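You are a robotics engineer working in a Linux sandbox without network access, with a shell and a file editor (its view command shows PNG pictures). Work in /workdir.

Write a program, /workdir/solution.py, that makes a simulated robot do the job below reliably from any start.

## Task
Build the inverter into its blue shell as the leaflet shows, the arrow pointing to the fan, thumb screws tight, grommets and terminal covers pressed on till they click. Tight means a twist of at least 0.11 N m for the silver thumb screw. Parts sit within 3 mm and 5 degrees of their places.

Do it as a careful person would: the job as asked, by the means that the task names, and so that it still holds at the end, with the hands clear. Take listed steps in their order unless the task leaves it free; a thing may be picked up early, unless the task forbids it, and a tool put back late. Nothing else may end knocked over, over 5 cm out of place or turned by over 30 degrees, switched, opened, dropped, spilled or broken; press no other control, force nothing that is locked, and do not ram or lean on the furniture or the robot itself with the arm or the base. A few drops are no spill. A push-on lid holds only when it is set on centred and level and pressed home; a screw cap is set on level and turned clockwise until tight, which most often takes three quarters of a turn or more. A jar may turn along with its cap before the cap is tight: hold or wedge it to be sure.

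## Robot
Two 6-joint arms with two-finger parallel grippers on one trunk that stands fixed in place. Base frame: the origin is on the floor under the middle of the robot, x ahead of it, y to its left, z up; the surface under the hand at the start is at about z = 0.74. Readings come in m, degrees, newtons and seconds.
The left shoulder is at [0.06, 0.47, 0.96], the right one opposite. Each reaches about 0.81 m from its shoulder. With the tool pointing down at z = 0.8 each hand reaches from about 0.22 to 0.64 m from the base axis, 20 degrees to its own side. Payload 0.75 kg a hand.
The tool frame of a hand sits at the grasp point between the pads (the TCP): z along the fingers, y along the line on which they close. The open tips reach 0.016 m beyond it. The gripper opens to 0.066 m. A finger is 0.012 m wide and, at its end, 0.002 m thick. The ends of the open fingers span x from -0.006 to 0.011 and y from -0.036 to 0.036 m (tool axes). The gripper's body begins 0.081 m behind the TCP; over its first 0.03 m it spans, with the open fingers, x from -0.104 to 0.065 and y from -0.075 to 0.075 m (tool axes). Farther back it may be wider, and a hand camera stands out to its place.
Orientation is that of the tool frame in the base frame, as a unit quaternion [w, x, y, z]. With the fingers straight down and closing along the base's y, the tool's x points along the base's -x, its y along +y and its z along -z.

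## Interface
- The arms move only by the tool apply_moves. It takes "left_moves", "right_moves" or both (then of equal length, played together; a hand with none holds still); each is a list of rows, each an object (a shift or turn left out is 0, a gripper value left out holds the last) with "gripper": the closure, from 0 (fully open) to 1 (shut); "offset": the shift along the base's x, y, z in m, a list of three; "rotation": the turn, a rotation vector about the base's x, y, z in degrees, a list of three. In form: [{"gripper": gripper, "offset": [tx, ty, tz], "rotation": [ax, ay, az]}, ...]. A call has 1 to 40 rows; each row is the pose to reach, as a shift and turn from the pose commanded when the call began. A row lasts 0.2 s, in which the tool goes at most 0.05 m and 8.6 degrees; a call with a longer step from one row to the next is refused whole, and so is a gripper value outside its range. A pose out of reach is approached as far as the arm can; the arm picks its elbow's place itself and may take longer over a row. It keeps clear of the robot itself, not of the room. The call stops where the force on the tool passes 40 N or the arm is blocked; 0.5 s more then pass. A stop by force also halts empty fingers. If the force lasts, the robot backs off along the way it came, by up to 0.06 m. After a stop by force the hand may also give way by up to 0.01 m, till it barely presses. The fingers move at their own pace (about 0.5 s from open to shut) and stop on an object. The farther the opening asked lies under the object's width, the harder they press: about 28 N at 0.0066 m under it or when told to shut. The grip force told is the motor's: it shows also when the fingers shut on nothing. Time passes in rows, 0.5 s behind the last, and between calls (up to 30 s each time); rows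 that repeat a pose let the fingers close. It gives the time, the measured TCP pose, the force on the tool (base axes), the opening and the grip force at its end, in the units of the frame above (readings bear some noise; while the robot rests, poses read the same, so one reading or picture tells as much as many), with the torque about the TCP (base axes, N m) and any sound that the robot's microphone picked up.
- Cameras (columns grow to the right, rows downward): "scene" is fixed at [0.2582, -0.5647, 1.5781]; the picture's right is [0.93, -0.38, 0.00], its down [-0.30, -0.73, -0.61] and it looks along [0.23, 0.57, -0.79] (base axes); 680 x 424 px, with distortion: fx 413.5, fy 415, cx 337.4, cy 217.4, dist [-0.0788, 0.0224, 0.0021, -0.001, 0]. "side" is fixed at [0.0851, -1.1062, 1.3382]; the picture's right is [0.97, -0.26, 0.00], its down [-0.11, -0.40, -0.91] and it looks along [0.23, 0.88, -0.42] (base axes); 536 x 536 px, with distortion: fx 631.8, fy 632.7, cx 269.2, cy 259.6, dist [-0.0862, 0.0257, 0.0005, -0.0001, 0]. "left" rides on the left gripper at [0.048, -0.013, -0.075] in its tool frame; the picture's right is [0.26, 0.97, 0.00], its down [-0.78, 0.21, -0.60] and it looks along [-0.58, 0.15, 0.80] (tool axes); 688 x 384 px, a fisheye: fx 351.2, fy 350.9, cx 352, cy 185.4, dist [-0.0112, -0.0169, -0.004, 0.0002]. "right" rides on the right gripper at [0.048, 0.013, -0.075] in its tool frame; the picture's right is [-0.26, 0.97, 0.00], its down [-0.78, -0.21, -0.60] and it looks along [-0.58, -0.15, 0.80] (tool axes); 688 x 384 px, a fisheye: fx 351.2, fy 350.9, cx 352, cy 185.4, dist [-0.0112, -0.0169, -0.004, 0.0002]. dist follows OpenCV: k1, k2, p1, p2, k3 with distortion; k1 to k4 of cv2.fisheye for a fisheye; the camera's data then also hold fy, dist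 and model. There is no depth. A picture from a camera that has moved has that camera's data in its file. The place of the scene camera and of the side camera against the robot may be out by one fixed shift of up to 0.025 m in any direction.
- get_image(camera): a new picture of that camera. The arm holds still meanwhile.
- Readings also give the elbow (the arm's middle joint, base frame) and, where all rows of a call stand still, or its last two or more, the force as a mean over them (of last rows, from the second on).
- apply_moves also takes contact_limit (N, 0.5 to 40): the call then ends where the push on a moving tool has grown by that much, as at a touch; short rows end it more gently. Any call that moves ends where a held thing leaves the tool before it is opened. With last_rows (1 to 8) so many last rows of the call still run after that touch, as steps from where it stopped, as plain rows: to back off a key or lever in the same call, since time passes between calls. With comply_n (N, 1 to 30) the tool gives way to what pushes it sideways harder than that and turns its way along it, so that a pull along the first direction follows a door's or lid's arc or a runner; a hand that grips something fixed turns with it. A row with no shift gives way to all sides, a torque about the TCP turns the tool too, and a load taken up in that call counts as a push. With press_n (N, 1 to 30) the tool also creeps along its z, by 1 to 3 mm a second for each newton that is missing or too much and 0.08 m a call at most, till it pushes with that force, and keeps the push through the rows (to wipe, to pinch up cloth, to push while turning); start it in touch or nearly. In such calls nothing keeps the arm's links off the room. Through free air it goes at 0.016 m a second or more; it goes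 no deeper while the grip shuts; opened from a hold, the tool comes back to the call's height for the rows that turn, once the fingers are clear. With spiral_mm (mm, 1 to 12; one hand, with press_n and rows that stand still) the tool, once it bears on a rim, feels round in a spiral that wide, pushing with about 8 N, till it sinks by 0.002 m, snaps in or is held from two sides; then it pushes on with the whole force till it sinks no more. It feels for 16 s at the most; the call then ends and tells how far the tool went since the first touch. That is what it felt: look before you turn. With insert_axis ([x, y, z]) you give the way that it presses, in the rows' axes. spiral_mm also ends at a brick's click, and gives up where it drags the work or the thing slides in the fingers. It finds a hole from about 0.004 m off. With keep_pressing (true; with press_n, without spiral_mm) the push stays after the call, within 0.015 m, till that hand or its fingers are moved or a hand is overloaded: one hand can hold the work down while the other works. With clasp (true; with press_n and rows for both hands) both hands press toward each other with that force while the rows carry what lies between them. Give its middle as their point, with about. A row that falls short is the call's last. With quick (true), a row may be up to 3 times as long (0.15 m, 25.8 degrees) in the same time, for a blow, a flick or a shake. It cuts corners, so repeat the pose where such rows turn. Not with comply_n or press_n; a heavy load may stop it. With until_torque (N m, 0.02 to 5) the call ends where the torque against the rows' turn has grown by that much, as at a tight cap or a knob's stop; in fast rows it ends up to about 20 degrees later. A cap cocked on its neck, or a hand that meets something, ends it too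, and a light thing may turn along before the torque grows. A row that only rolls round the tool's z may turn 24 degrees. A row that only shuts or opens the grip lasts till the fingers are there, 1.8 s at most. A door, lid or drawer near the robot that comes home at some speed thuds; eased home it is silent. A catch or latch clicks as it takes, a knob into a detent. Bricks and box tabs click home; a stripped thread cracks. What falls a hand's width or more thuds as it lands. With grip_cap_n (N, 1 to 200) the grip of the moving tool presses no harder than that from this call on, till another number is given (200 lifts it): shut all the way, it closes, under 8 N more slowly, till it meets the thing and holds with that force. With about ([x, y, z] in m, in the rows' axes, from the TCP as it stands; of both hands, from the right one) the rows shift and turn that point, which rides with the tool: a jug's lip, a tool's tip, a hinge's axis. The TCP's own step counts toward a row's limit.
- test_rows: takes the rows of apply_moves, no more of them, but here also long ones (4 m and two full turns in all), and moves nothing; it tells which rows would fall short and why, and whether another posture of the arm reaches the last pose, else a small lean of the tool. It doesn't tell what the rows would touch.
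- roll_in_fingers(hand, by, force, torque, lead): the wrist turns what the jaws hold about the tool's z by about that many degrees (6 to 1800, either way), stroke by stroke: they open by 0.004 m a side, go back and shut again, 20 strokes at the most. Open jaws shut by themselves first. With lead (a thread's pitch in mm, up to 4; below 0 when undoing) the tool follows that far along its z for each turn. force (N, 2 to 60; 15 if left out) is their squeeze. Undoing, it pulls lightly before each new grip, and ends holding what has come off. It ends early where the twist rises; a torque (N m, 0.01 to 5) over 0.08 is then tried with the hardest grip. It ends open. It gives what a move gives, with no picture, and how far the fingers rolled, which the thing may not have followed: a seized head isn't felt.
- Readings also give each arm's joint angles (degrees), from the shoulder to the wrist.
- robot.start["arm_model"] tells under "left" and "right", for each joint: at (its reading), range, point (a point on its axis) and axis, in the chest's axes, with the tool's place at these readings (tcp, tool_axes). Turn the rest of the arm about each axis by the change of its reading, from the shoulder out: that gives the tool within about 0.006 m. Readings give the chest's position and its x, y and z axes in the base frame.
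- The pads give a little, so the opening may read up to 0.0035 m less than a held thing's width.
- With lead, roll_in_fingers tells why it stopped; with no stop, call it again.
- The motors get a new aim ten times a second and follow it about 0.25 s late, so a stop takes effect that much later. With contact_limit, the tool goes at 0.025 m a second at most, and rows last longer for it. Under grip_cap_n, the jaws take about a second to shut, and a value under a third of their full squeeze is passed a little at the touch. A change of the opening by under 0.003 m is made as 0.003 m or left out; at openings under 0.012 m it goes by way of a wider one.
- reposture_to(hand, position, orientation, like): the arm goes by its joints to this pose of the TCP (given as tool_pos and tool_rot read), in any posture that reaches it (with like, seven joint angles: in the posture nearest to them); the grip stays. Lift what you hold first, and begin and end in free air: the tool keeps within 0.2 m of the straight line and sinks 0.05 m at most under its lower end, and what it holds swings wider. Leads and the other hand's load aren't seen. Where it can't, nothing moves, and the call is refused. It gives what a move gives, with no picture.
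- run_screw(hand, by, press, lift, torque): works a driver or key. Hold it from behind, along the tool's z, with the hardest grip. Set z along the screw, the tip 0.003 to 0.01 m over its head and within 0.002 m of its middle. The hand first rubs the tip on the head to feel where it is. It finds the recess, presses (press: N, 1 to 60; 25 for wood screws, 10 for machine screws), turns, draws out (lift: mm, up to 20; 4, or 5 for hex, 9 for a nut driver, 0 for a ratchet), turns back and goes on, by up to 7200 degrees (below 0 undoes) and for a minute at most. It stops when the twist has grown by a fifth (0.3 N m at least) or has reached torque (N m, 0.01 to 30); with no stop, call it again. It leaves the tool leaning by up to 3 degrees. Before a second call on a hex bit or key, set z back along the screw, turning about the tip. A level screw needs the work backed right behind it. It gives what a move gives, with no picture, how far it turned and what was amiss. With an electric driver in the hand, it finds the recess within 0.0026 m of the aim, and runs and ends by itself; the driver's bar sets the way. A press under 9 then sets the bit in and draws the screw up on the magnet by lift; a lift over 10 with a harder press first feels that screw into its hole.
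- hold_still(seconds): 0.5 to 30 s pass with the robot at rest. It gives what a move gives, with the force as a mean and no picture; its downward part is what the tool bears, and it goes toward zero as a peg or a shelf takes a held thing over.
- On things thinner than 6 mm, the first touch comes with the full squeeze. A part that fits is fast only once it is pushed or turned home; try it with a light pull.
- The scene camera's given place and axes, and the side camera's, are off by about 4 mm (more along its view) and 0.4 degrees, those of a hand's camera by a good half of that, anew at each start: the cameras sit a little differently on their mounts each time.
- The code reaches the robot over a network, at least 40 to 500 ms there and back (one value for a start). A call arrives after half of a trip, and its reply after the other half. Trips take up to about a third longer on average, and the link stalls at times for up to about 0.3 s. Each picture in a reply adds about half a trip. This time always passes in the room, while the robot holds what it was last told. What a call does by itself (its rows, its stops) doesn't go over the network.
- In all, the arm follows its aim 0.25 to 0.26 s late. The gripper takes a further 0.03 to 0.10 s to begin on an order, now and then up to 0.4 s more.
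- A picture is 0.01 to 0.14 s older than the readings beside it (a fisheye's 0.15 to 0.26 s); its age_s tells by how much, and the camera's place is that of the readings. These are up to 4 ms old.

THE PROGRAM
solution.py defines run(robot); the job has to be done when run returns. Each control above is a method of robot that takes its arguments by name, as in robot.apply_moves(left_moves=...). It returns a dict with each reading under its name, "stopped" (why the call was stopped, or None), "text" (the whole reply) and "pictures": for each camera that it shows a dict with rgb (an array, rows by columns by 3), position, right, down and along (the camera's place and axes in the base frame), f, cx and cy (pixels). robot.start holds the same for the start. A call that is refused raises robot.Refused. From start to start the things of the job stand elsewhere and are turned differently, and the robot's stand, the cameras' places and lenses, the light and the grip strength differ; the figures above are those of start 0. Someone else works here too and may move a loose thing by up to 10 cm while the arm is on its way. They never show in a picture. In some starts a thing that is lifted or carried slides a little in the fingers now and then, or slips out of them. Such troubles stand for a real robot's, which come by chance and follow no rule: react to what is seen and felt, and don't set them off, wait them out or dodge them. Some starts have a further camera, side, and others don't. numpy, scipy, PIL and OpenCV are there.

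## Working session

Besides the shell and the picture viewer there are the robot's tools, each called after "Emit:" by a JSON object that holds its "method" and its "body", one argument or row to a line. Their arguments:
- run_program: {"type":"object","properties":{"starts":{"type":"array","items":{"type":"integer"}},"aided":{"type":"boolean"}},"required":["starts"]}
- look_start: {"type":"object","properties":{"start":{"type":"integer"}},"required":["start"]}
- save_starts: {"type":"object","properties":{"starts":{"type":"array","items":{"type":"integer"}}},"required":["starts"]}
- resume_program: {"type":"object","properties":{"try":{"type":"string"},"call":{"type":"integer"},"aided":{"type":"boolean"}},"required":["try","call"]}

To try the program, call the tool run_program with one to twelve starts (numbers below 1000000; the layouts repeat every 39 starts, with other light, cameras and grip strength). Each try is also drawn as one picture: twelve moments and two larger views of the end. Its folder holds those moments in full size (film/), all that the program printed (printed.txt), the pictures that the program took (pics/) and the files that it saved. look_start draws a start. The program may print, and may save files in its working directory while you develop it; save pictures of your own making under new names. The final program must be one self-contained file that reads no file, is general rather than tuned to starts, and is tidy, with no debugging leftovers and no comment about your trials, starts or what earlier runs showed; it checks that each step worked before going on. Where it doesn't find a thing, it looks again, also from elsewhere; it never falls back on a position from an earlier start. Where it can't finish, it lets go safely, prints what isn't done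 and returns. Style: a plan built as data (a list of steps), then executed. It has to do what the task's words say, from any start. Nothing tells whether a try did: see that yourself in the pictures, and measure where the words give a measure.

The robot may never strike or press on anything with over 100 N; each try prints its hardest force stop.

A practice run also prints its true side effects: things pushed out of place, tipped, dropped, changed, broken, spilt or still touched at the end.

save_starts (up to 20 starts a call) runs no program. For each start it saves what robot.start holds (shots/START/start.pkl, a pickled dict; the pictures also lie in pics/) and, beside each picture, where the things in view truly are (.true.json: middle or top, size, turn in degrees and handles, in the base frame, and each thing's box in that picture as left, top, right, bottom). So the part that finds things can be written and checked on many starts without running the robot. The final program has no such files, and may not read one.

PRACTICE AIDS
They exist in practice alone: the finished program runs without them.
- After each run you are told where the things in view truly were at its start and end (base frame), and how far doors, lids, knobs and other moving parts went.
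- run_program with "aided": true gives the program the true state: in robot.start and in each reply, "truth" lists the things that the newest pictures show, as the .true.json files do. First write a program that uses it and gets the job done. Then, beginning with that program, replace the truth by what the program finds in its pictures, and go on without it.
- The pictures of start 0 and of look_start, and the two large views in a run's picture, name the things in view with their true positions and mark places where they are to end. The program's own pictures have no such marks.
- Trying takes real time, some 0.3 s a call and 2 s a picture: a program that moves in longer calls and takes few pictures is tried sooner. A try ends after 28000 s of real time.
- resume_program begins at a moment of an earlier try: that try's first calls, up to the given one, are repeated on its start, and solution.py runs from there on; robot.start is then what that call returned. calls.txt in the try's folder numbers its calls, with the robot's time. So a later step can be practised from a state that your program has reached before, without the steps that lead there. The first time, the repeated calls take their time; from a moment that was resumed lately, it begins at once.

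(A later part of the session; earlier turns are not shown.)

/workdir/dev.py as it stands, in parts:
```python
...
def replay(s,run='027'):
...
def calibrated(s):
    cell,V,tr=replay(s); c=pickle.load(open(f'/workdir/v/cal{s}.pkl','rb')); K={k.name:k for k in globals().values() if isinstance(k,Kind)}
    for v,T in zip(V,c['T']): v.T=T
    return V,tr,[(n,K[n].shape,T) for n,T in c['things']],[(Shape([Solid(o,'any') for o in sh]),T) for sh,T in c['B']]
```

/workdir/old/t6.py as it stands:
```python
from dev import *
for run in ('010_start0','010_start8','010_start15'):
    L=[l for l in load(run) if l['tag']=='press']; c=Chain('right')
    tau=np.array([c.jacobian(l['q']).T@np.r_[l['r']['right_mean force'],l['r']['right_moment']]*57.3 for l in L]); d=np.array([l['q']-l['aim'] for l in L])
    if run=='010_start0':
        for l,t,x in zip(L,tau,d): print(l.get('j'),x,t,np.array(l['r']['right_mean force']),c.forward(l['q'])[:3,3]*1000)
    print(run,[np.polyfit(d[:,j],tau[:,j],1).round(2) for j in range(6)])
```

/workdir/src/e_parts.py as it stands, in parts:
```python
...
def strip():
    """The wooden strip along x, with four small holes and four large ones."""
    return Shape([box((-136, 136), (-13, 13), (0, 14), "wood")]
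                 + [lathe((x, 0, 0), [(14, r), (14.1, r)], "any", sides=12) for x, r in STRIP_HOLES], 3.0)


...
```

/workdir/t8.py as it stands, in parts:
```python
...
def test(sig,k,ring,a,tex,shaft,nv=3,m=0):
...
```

View /workdir/v/a.png

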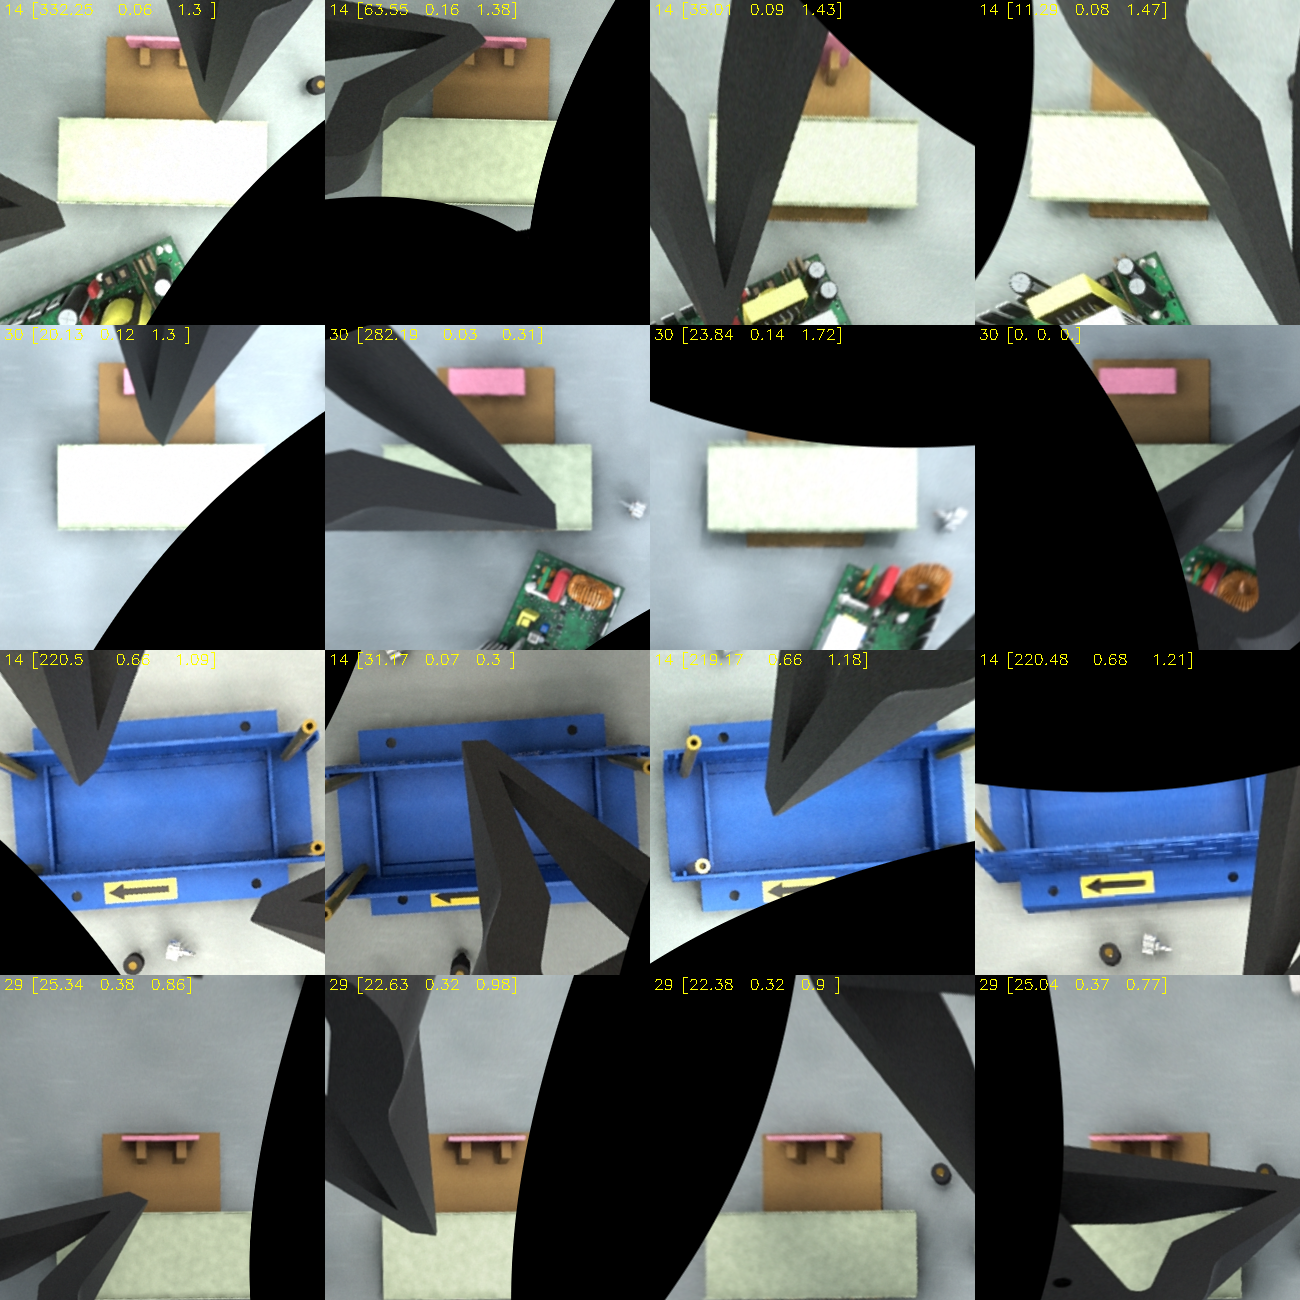

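```bash
cd /workdir
ls runs | tr '\n' ' '; for r in runs/01[12]*; do echo $r; grep -E "h=|F=[0-9]|spiral|heard|result" $r/log.txt | cut -c1-130 | sed 's/bias.*//' | head -22; done 2>/dev/null | head -70
```

```text
003_start0 004_start0 005_start0 006_start0 006_start1 006_start2 007_start15 007_start22 007_start8 008_start15 008_start8 009_start16 009_start8 010_start0 010_start15 010_start8 011_start27 011_start9 012_start19 012_start21 012_start28 013_start19 014_start12 014_start27 014_start30 014_start9 015_start27 016_start27 017_start27 018_start27 019_start27 020_start27 021_start27 022_start27 023_start27 024_start27 025_start27 026_start27 027_start0 027_start1 027_start10 027_start14 027_start16 027_start17 027_start19 027_start29 027_start30 027_start37 027_start4 027_start7 runs/011_start27
runs/011_start9
  h=0.008 [-1.11  0.19  8.32] t=67.7 tip=[471.21 -99.29 759.1 ] F=[-1.8 -1.   3.3] gap=13.4 grip=32.9 q-aim=[ 0.19  0.63 -0.29 -0.
  h=0.006 [-1.08  0.32  7.7 ] t=69.3 tip=[471.35 -99.32 758.49] F=[-1.3 -0.2  4.9] gap=13.4 grip=32.6 q-aim=[ 0.15  0.55 -0.41  0.
  h=0.004 [-0.96  0.67  6.46] t=71.3 tip=[471.64 -99.44 757.24] F=[0.1 1.8 8.1] gap=13.4 grip=32.7 q-aim=[ 0.2   0.31 -0.09  0.3  
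  h=0.002 [-1.23  0.53  5.44] t=73.3 tip=[471.5  -99.2  756.22] F=[-9.  -6.8  7. ] gap=13.4 grip=32.9 q-aim=[ 0.2   0.14  0.05  0.
  h=0 [-1.06  0.68  4.76] t=75.6 tip=[471.63 -99.37 755.54] F=[-9.5 -7.5  9. ] gap=13.4 grip=33.2 q-aim=[ 0.2  -0.06  0.32 -0.01  
  F=5 [-0.97  0.69  3.79] t=77.5 tip=[471.68 -99.44 754.57] F=[-1.2 -0.4 16. ] gap=13.4 grip=32.7 q-aim=[ 0.2  -0.65  0.14  0.02  
  F=10 [-0.91  0.61  3.35] t=78.8 tip=[471.62 -99.53 754.14] F=[ 4.9  5.6 19. ] gap=13.4 grip=33.2 q-aim=[ 0.14 -1.24 -0.14  0.2  
  F=15 [-0.66  0.45  1.67] t=80.0 tip=[471.45 -99.77 752.45] F=[ 4.   4.3 18.2] gap=13.4 grip=33.0 q-aim=[ 0.15 -1.79 -0.24  0.15 
   !! 81.2 heard: snap
  F=20 [-0.73  0.44 -0.22] t=81.2 tip=[471.42 -99.68 750.56] F=[ 2.2  3.3 21. ] gap=13.4 grip=32.3 q-aim=[ 0.18 -2.17 -0.65  0.09 
  F=25 [-0.63  0.44 -0.32] t=82.4 tip=[471.43 -99.78 750.47] F=[-0.2 -0.2 25.1] gap=13.4 grip=33.2 q-aim=[ 0.18 -2.77 -0.98  0.08 
  F=30 [-0.58  0.45 -0.4 ] t=83.6 tip=[471.43 -99.82 750.38] F=[ 5.2  5.2 27.5] gap=13.4 grip=33.3 q-aim=[ 0.21 -3.33 -1.38 -0.   
  result [ 0.41  0.14 -0.62  0.52  0.16 -0.26]
  spiral [ 0.79 -0.32  5.8 ] t=152.2 tip=[351.37  38.96 758.18] F=[ 3.7 -9.9 10.8] gap=13.4 grip=33.4 q-aim=[ 0.07  1.56  0.35  0.
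  result [ 1.58  0.16  5.52  1.7  -0.09 -1.53]
runs/012_start19
  result [0. 0. 0. 0. 0. 0.]
  h=0.009 [ 0.42  0.48  7.23  0.05 -0.13 -0.05] t=120.5 tip=[405.17 101.64 781.17] F=[ 0.3  0.9 -0.3] gap=43.4 grip=33.7 q-aim=[-0
  h=0.004 [0.56 0.69 3.37 0.04 0.05 0.15] t=123.0 tip=[405.06 101.89 777.39] F=[-0.1 -1.2  4.4] gap=43.4 grip=32.3 q-aim=[-0.06  0
  h=0.001 [-0.33 -0.08  2.94 -0.13  0.13  0.13] t=125.4 tip=[405.69 101.   777.  ] F=[-6.3  5.6  6.6] gap=43.4 grip=33.0 q-aim=[0.
  h=-0.002 [-0.52 -0.36  3.08 -0.18  0.14  0.13] t=128.0 tip=[405.92 100.81 777.15] F=[-8.9  8.2 10.2] gap=43.4 grip=32.8 q-aim=[ 
  result [-2.84 -2.27  1.83 -0.4   0.53 -0.42]
  result [-6.15 -4.82 10.86  0.54  5.09 -1.78]
runs/012_start21
  result [0. 0. 0. 0. 0. 0.]
  h=0.009 [ 2.48 -0.65 16.38 -0.18 -0.28 -0.71] t=129.4 tip=[428.   182.62 790.66] F=[-2.3  0.3 14.1] gap=43.6 grip=32.8 q-aim=[ 0
  h=0.004 [ 3.58  0.67 16.09  0.31 -0.89  0.19] t=132.8 tip=[428.86 181.95 790.09] F=[-6.7  2.9 18.9] gap=43.6 grip=32.5 q-aim=[ 0
  h=0.001 [ 3.88  1.06 15.89  0.33 -0.93  0.3 ] t=136.4 tip=[429.25 181.74 789.88] F=[-6.9  2.6 23.5] gap=43.6 grip=32.7 q-aim=[ 0
  h=-0.002 [ 4.99  2.09 16.01  0.53 -1.29  0.43] t=140.2 tip=[430.29 181.01 789.83] F=[-7.6  5.3 27.6] gap=43.6 grip=33.6 q-aim=[ 
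  result [ 1.75  0.67  3.71  0.12 -0.44  0.16]
  result [ 1.5  -1.87  5.63  0.37 -1.53  0.05]
  result [ 7.94  2.62 19.85  0.37 -1.94 -0.34]
runs/012_start28
  result [0. 0. 0. 0. 0. 0.]
  h=0.009 [-0.46 -1.13  6.45 -0.46 -0.04  0.1 ] t=106.9 tip=[416.59  58.36 780.3 ] F=[ 3.5 -2.8  1.9] gap=43.4 grip=33.2 q-aim=[ 0
  h=0.004 [-1.28 -0.67  2.28 -0.27  0.06 -0.05] t=108.6 tip=[417.12  59.08 776.19] F=[ 2.5 -1.5  3.9] gap=43.4 grip=33.6 q-aim=[-0
  h=0.001 [-0.99  0.35  1.88  0.12  0.12  0.1 ] t=110.4 tip=[417.84  58.65 775.81] F=[-5.5  9.3  3.4] gap=43.4 grip=33.1 q-aim=[-0
  h=-0.002 [-0.73  0.77  1.78  0.14  0.02 -0.14] t=112.3 tip=[418.32  58.39 775.67] F=[-10.1  14.7   8.3] gap=43.4 grip=33.2 q-aim
  result [ 3.56  0.45 -0.72  0.06 -0.84  0.04]
  result [ 0.01 -0.26  0.91 -0.28  0.59  0.03]
  result [-5.59  0.3   0.09  0.15 -0.03  1.01]
```

```bash
cd /workdir && ls -la . src exp && wc -l src/*.py
```

```text
.:
total 192
drwxr-xr-x 11 agent agent  4096 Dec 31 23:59 .
drwxr-xr-x 22 root  root   4096 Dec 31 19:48 ..
drwxr-xr-x  2 agent agent  4096 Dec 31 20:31 __pycache__
-rw-r--r--  1 agent agent   578 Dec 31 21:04 build.py
-rw-r--r--  1 agent agent  6207 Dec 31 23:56 dev.py
drwxr-xr-x  2 agent agent  4096 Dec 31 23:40 exp
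-rw-r--r--  1 agent agent   369 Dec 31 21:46 m.py
-rw-r--r--  1 agent agent   853 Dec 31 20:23 mont.py
drwxr-xr-x  3 agent agent  4096 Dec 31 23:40 old
drwxr-xr-x  2 agent agent  4096 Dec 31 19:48 pics
-rw-r--r--  1 agent agent  2197 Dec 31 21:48 r1.py
-rw-r--r--  1 agent agent  1493 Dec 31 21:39 r2.py
-rw-r--r--  1 agent agent   573 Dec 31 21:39 r3.py
-rw-r--r--  1 agent agent  1276 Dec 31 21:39 r4.py
-rw-r--r--  1 agent agent  1287 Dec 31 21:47 r5.py
-rw-r--r--  1 agent agent   315 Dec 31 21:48 r6.py
drwxr-xr-x 52 agent agent  4096 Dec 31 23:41 runs
drwxr-xr-x 41 agent agent  4096 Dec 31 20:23 shots
-rw-r--r--  1 agent agent 57158 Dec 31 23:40 solution.py
drwxr-xr-x  2 agent agent  4096 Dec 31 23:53 src
drwxr-xr-x  3 agent agent  4096 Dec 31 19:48 start0
-rw-r--r--  1 agent agent  1278 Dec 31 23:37 t1.py
-rw-r--r--  1 agent agent   511 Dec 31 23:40 t2.py
-rw-r--r--  1 agent agent   734 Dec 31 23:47 t3.py
-rw-r--r--  1 agent agent  1284 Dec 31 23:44 t4.py
-rw-r--r--  1 agent agent   550 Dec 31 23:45 t5.py
-rw-r--r--  1 agent agent  2883 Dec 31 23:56 t6.py
-rw-r--r--  1 agent agent  1335 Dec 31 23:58 t7.py
-rw-r--r--  1 agent agent  1316 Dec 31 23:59 t8.py
-rw-r--r--  1 agent agent   539 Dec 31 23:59 t9.py
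-rw-r--r--  1 agent agent   874 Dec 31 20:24 tab.py
-rw-r--r--  1 agent agent   860 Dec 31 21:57 truthpose.py
drwxr-xr-x  2 agent agent  4096 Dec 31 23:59 v

exp:
total 72
drwxr-xr-x  2 agent agent 4096 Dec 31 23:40 .
drwxr-xr-x 11 agent agent 4096 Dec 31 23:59 ..
-rw-r--r--  1 agent agent 2759 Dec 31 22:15 aid.py
-rw-r--r--  1 agent agent 1374 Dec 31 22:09 common.py
-rw-r--r--  1 agent agent 2004 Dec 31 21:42 e1.py
-rw-r--r--  1 agent agent 3014 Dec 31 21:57 e2.py
-rw-r--r--  1 agent agent  724 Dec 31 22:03 e3.py
-rw-r--r--  1 agent agent 1897 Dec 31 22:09 e4.py
-rw-r--r--  1 agent agent 2392 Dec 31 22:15 e5.py
-rw-r--r--  1 agent agent 3891 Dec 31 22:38 e6.py
-rw-r--r--  1 agent agent 1763 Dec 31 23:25 e7.py
-rw-r--r--  1 agent agent 2868 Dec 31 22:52 e8.py
-rw-r--r--  1 agent agent 3133 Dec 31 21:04 fine.py
-rw-r--r--  1 agent agent 3667 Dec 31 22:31 hook.py
-rw-r--r--  1 agent agent 1559 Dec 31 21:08 jit.py
-rw-r--r--  1 agent agent 2710 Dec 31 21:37 old_arm.py
-rw-r--r--  1 agent agent 1697 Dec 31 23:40 s1.py
-rw-r--r--  1 agent agent 3788 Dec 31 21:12 views.py

src:
total 96
drwxr-xr-x  2 agent agent  4096 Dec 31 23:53 .
drwxr-xr-x 11 agent agent  4096 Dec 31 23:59 ..
-rw-r--r--  1 agent agent  2451 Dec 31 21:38 a_geom.py
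-rw-r--r--  1 agent agent  4879 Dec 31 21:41 b_model.py
-rw-r--r--  1 agent agent  5006 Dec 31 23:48 c_view.py
-rw-r--r--  1 agent agent  4980 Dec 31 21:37 d_fit.py
-rw-r--r--  1 agent agent  8935 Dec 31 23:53 e_parts.py
-rw-r--r--  1 agent agent  3292 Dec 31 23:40 f_arm.py
-rw-r--r--  1 agent agent  4849 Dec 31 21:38 g_world.py
-rw-r--r--  1 agent agent 10964 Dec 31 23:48 h_arm.py
-rw-r--r--  1 agent agent  6242 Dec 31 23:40 i_cell.py
-rw-r--r--  1 agent agent  3948 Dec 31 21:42 j_grasp.py
-rw-r--r--  1 agent agent  1635 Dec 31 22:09 k_skill.py
-rw-r--r--  1 agent agent  7754 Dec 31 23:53 l_find.py
  103 src/a_geom.py
  100 src/b_model.py
  103 src/c_view.py
   92 src/d_fit.py
  174 src/e_parts.py
   58 src/f_arm.py
  119 src/g_world.py
  216 src/h_arm.py
  131 src/i_cell.py
   82 src/j_grasp.py
   42 src/k_skill.py
  131 src/l_find.py
 1351 total
```

```bash
cd /workdir && cat src/a_geom.py src/b_model.py src/c_view.py
```

```text
import itertools
from collections import namedtuple
from functools import cache, cached_property

import cv2
import numpy as np
from scipy.linalg import block_diag
from scipy.spatial import ConvexHull
from scipy.spatial.transform import Rotation

MM = 0.001
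TABLE = 0.74
X, Y, Z = np.eye(3)


# ---------------------------------------------------------------- poses (4 x 4 matrices)

def pose(p=(0, 0, 0), R=None):
    T = np.eye(4)
    T[:3, 3] = p
    if R is not None:
        T[:3, :3] = R
    return T


def shift(x=0.0, y=0.0, z=0.0):
    return pose((x, y, z))


def turn(axis, degrees):
    a = np.radians(degrees)
    K = skew(axis)
    return pose(R=np.eye(3) + np.sin(a) * K + (1 - np.cos(a)) * K @ K)


def skew(v):
    return np.array([[0, -v[2], v[1]], [v[2], 0, -v[0]], [-v[1], v[0], 0]], float)


def inv(T):
    return pose(-T[:3, :3].T @ T[:3, 3], T[:3, :3].T)


def apply(T, points):
    return np.asarray(points, float) @ T[:3, :3].T + T[:3, 3]


def twist(T):
    """A pose as six numbers: its shift and its rotation vector (radians)."""
    return np.r_[T[:3, 3], cv2.Rodrigues(np.ascontiguousarray(T[:3, :3]))[0].ravel()]


def untwist(v):
    return pose(v[:3], cv2.Rodrigues(np.array(v[3:], float))[0])


def unit(v):
    return v / (np.linalg.norm(v, axis=-1, keepdims=True) + 1e-12)


def norm(v):
    return float(np.linalg.norm(v))


def angle_between(a, b):
    return float(np.degrees(np.arccos(np.clip(unit(a) @ unit(b), -1, 1))))


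def gap_between(A, B):
    """How far apart two poses are, in metres and degrees."""
    v = twist(inv(A) @ B)
    return norm(v[:3]), np.degrees(norm(v[3:]))


def heading(v):
    return float(np.degrees(np.arctan2(v[1], v[0])))


def wrap(degrees):
    return (degrees + 180.0) % 360.0 - 180.0


def flat(x, y, yaw=0.0, z=TABLE):
    return shift(x, y, z) @ turn(Z, yaw)


def blend(A, B, t):
    """The pose a fraction t of the way from A to B."""
    return A @ untwist(t * twist(inv(A) @ B))


def adjoint(T):
    """Turns a twist in a frame into the same twist as seen from where that frame has the pose T."""
    return np.block([[T[:3, :3], skew(T[:3, 3]) @ T[:3, :3]], [np.zeros((3, 3)), T[:3, :3]]])


def doubt(mm, degrees):
    """A covariance of a twist from its spreads along and about the three axes."""
    return np.diag(np.r_[np.ones(3) * mm * MM, np.radians(np.ones(3) * degrees)] ** 2)


def carried(T, covariance):
    return adjoint(T) @ covariance @ adjoint(T).T


# ---------------------------------------------------------------- shapes of things

class Solid:
    """A convex piece of one paint. Edges flatter than `crease` show only in outline."""

    def __init__(self, corners, paint, crease=35, drawn=True):
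        self.corners = np.array(corners, float) * MM
        self.paint, self.drawn = paint, drawn
        hull = ConvexHull(self.corners)
        eq = hull.equations
        self.planes = eq[np.unique(eq.round(6), axis=0, return_index=True)[1]]
        self.edges = []
        for i, (face, around) in enumerate(zip(hull.simplices, hull.neighbors)):
            for k, j in enumerate(around):
                bend = eq[i, :3] @ eq[j, :3]
                if j > i and bend < 0.99999:
                    a, b = self.corners[np.delete(face, k)]
                    self.edges.append((a, b, eq[i, :3], eq[j, :3], bend < np.cos(np.radians(crease))))


def box(x, y, z, paint, **more):
    return Solid(list(itertools.product(x, y, z)), paint, **more)


def lathe(centre, profile, paint, axis=2, sides=24, **more):
    """A turned piece: `profile` lists (place along the axis, radius) in mm."""
    a = np.arange(sides) * 2 * np.pi / sides
    rings = [np.c_[r * np.cos(a), r * np.sin(a), np.full(sides, h)] for h, r in profile]
    return Solid(np.roll(np.vstack(rings), axis + 1, axis=1) + centre, paint, **more)


class Shape:
    """A thing made of solids, with points sampled along its edges."""

    def __init__(self, solids, spacing=2.0):
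        self.solids, self.spacing = solids, spacing * MM
        self.planes = np.vstack([s.planes for s in solids])
        self.first = np.cumsum([0] + [len(s.planes) for s in solids[:-1]])
        self.paints = np.array([s.paint for s in solids] + [""])
        self.corners = np.vstack([s.corners for s in solids])
        self.low, self.high = self.corners.min(axis=0), self.corners.max(axis=0)
        self.middle, self.radius = (self.low + self.high) / 2, norm(self.high - self.low) / 2

    def depth(self, points):
        """Roughly the distance of each point from the shape; below zero inside it."""
        d = points @ self.planes[:, :3].T + self.planes[:, 3]
        return np.maximum.reduceat(d, self.first, axis=1).min(axis=1)

    def cast(self, eye, rays):
        """For each ray from the eye: how far it gets, the solid it meets (-1 for none), the normal there."""
        height = (self.planes[:, :3] @ eye + self.planes[:, 3]).astype(np.float32)
        slope = rays.astype(np.float32) @ self.planes[:, :3].T.astype(np.float32)
        slope[np.abs(slope) < 1e-9] = 1e-9
        t = -height / slope
        enter = np.maximum.reduceat(np.where(slope < 0, t, 0), self.first, axis=1)
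        leave = np.minimum.reduceat(np.where(slope > 0, t, np.inf), self.first, axis=1)
        enter[enter >= leave] = np.inf
        far = enter.min(axis=1)
        face = np.abs(t - np.minimum(far, 9.0)[:, None]).argmin(axis=1)
        return far, np.where(np.isfinite(far), enter.argmin(axis=1), -1), self.planes[face, :3]

    @cached_property
    def probes(self):
        """Points along all edges, for telling how near the shape comes to another."""
        step = min(3 * self.spacing, self.radius / 2)
        points = np.vstack([np.linspace(a, b, int(norm(b - a) / step) + 2) for s in self.solids for a, b, *_ in s.edges])
        return points[np.unique((points / (step / 3)).round(), axis=0, return_index=True)[1]]

    @cached_property
    def samples(self):
        rows = []
        for k, solid in enumerate(self.solids):
            for a, b, n1, n2, sharp in solid.edges if solid.drawn else ():
                count = max(1, round(norm(b - a) / self.spacing))
                for t in (np.arange(count) + 0.5) / count:
                    rows.append(np.r_[a + t * (b - a), unit(b - a), n1, n2, sharp, k])
        return np.array(rows)

    def outline(self, eye):
        """The edge samples that can be seen from the eye: their rows in `samples`."""
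        s = self.samples
        rays = s[:, :3] - eye
        front1, front2 = (rays * s[:, 6:9]).sum(1) < 0, (rays * s[:, 9:12]).sum(1) < 0
        index = np.flatnonzero(np.where(s[:, 12] > 0, front1 | front2, front1 ^ front2))
        length = np.linalg.norm(rays[index], axis=1)
        return index[self.cast(eye, rays[index] / length[:, None])[0] > length - 0.3 * MM]


def separation(a, at_a, b, at_b, far):
    """Roughly the distance between two shapes at two poses, told up to `far`."""
    nearest = far
    if norm(apply(at_a, a.middle) - apply(at_b, b.middle)) < a.radius + b.radius + far:
        for one, other, T in ((a, b, inv(at_b) @ at_a), (b, a, inv(at_a) @ at_b)):
            P = apply(T, one.probes)
            P = P[((P > other.low - far) & (P < other.high + far)).all(axis=1)]
            if len(P):
                nearest = min(nearest, other.depth(P).min())
    return nearest


# ---------------------------------------------------------------- pictures

class View:
    """A picture with its lens; `T` is the camera's pose in the base frame. `greys` gathers what grey looks like to that camera."""

    def __init__(self, picture, greys=None):
        self.rgb = picture["rgb"]
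        self.some = self.rgb[2::6, 2::6].reshape(-1, 3) + np.float32(1)
        self.greys = [] if greys is None else greys
        if len(self.greys) < 12:
            self.greys.append(unit(self.grey(np.array([0.95, 1.0, 1.02]), 0.14)))
        self.f = np.array([picture["f"], picture.get("fy", picture["f"])])
        self.c = np.array([picture["cx"], picture["cy"]])
        self.dist = np.array(picture.get("dist", np.zeros(5)), float)
        self.fisheye = picture.get("model") == "fisheye"
        self.size = np.array(self.rgb.shape[1::-1])
        axes = np.c_[picture["right"], picture["down"], picture["along"]]
        self.T = pose(picture["position"], Rotation.from_matrix(axes).as_matrix())
        self.clear = np.ones(self.rgb.shape[:2], np.uint8)

    def pixels(self, P):
        """Where points given in the camera's frame fall in the picture."""
        k = self.dist
        if self.fisheye:
            r = np.hypot(P[..., 0], P[..., 1]) + 1e-12
            t = np.arctan2(r, P[..., 2])
            u = np.minimum(t, 1.25) ** 2
            bent = t * (1 + u * (k[0] + u * (k[1] + u * (k[2] + u * k[3]))))
            return P[..., :2] * (bent / r)[..., None] * self.f + self.c
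        x, y = np.moveaxis(P[..., :2] / np.maximum(P[..., 2:], 1e-3), -1, 0)
        u = np.minimum(x * x + y * y, 1.5)
        g = 1 + u * (k[0] + u * (k[1] + u * k[4]))
        bent = np.stack([x * g + 2 * k[2] * x * y + k[3] * (u + 2 * x * x),
                         y * g + 2 * k[3] * x * y + k[2] * (u + 2 * y * y)], -1)
        return bent * self.f + self.c

    def rays(self, uv):
        """Unit rays in the camera's frame through pixels."""
        K = np.array([[self.f[0], 0, self.c[0]], [0, self.f[1], self.c[1]], [0, 0, 1]])
        undo = cv2.fisheye.undistortPoints if self.fisheye else cv2.undistortPoints
        xy = undo(np.array(uv, float).reshape(-1, 1, 2), K, self.dist).reshape(-1, 2)
        return unit(np.c_[xy, np.ones(len(xy))])

    def project(self, points):
        return self.pixels(apply(inv(self.T), points))

    def on_level(self, uv, z):
        """Where the rays through pixels meet the level z."""
        rays = self.rays(uv) @ self.T[:3, :3].T
        return self.T[:3, 3] + rays * ((z - self.T[2, 3]) / np.minimum(rays[:, 2:], -1e-3))

    def sample(self, image, uv):
        uv = np.asarray(uv, np.float32)
        uv = uv if uv.ndim == 3 else uv[None]
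        return cv2.remap(image, uv[..., 0], uv[..., 1], cv2.INTER_LINEAR)

    def grey(self, cast, tolerance):
        """The colours of the brighter pixels that are grey under a colour cast."""
        some = self.some / cast
        bright = some.mean(axis=1)
        grey = (np.ptp(some, axis=1) < tolerance * bright) & (bright > max(70, 0.5 * np.percentile(bright, 85)))
        return np.vstack([self.some[grey], np.tile(160 * cast, (40, 1))])

    @cached_property
    def colour(self):
        """The picture, smoothed and scaled so that the grey bench is about (1, 1, 1)."""
        cast = np.median(np.vstack(self.greys), axis=0) * np.sqrt(3)
        return cv2.GaussianBlur(self.rgb.astype(np.float32), (0, 0), 0.7) / np.float32(cast * np.median(self.grey(cast, 0.08) / cast))


# Each paint: its hue (degrees) and how far that may be off, its range of saturation, its range of brightness.
PAINTS = {
    "blue": (221, 12, (0.42, 1.0), (0.12, 9.0)),
    "yellow": (52, 13, (0.35, 1.0), (0.55, 9.0)),
    "brass": (42, 12, (0.2, 1.0), (0.15, 9.0)),
    "wood": (30, 8, (0.38, 1.0), (0.15, 9.0)),
    "red": (356, 12, (0.50, 1.0), (0.30, 9.0)),
    "pink": (342, 14, (0.17, 0.62), (0.65, 9.0)),
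    "green": (140, 32, (0.28, 1.0), (0.10, 9.0)),
    "pale": (66, 26, (0.08, 0.30), (0.75, 9.0)),
    "silver": (0, 180, (0.0, 0.30), (0.3, 9.0)),
    "white": (0, 180, (0.0, 0.20), (1.05, 9.0)),
    "copper": (26, 8, (0.40, 1.0), (0.3, 9.0)),
    "black": (0, 180, (0.0, 0.42), (0.0, 0.52)),
    "bench": (0, 180, (0.0, 0.11), (0.5, 1.45)),
    "paper": (0, 180, (0.0, 0.22), (1.3, 9.0)),
    "any": (0, 180, (0.0, 1.0), (0.0, 9.0)),
}


def likeness(paint, colour):
    """How well colours (last axis) suit a paint, from 0 to 1."""
    hue, spread, saturation, brightness = PAINTS[paint]
    h, s, v = np.moveaxis(cv2.cvtColor(np.ascontiguousarray(colour, np.float32), cv2.COLOR_RGB2HSV), -1, 0)

    def ramp(x):
        return np.clip(0.5 + x, 0, 1)

    return (ramp((1.5 * spread - np.abs(wrap(h - hue))) / spread)
            * ramp((s - saturation[0]) / (0.5 * saturation[0]) if saturation[0] else 1) * ramp((saturation[1] - s) / 0.15 if saturation[1] < 1 else 1)
            * ramp((v - brightness[0]) / (0.5 * brightness[0]) if brightness[0] else 1) * ramp((brightness[1] - v) / 0.3))
```

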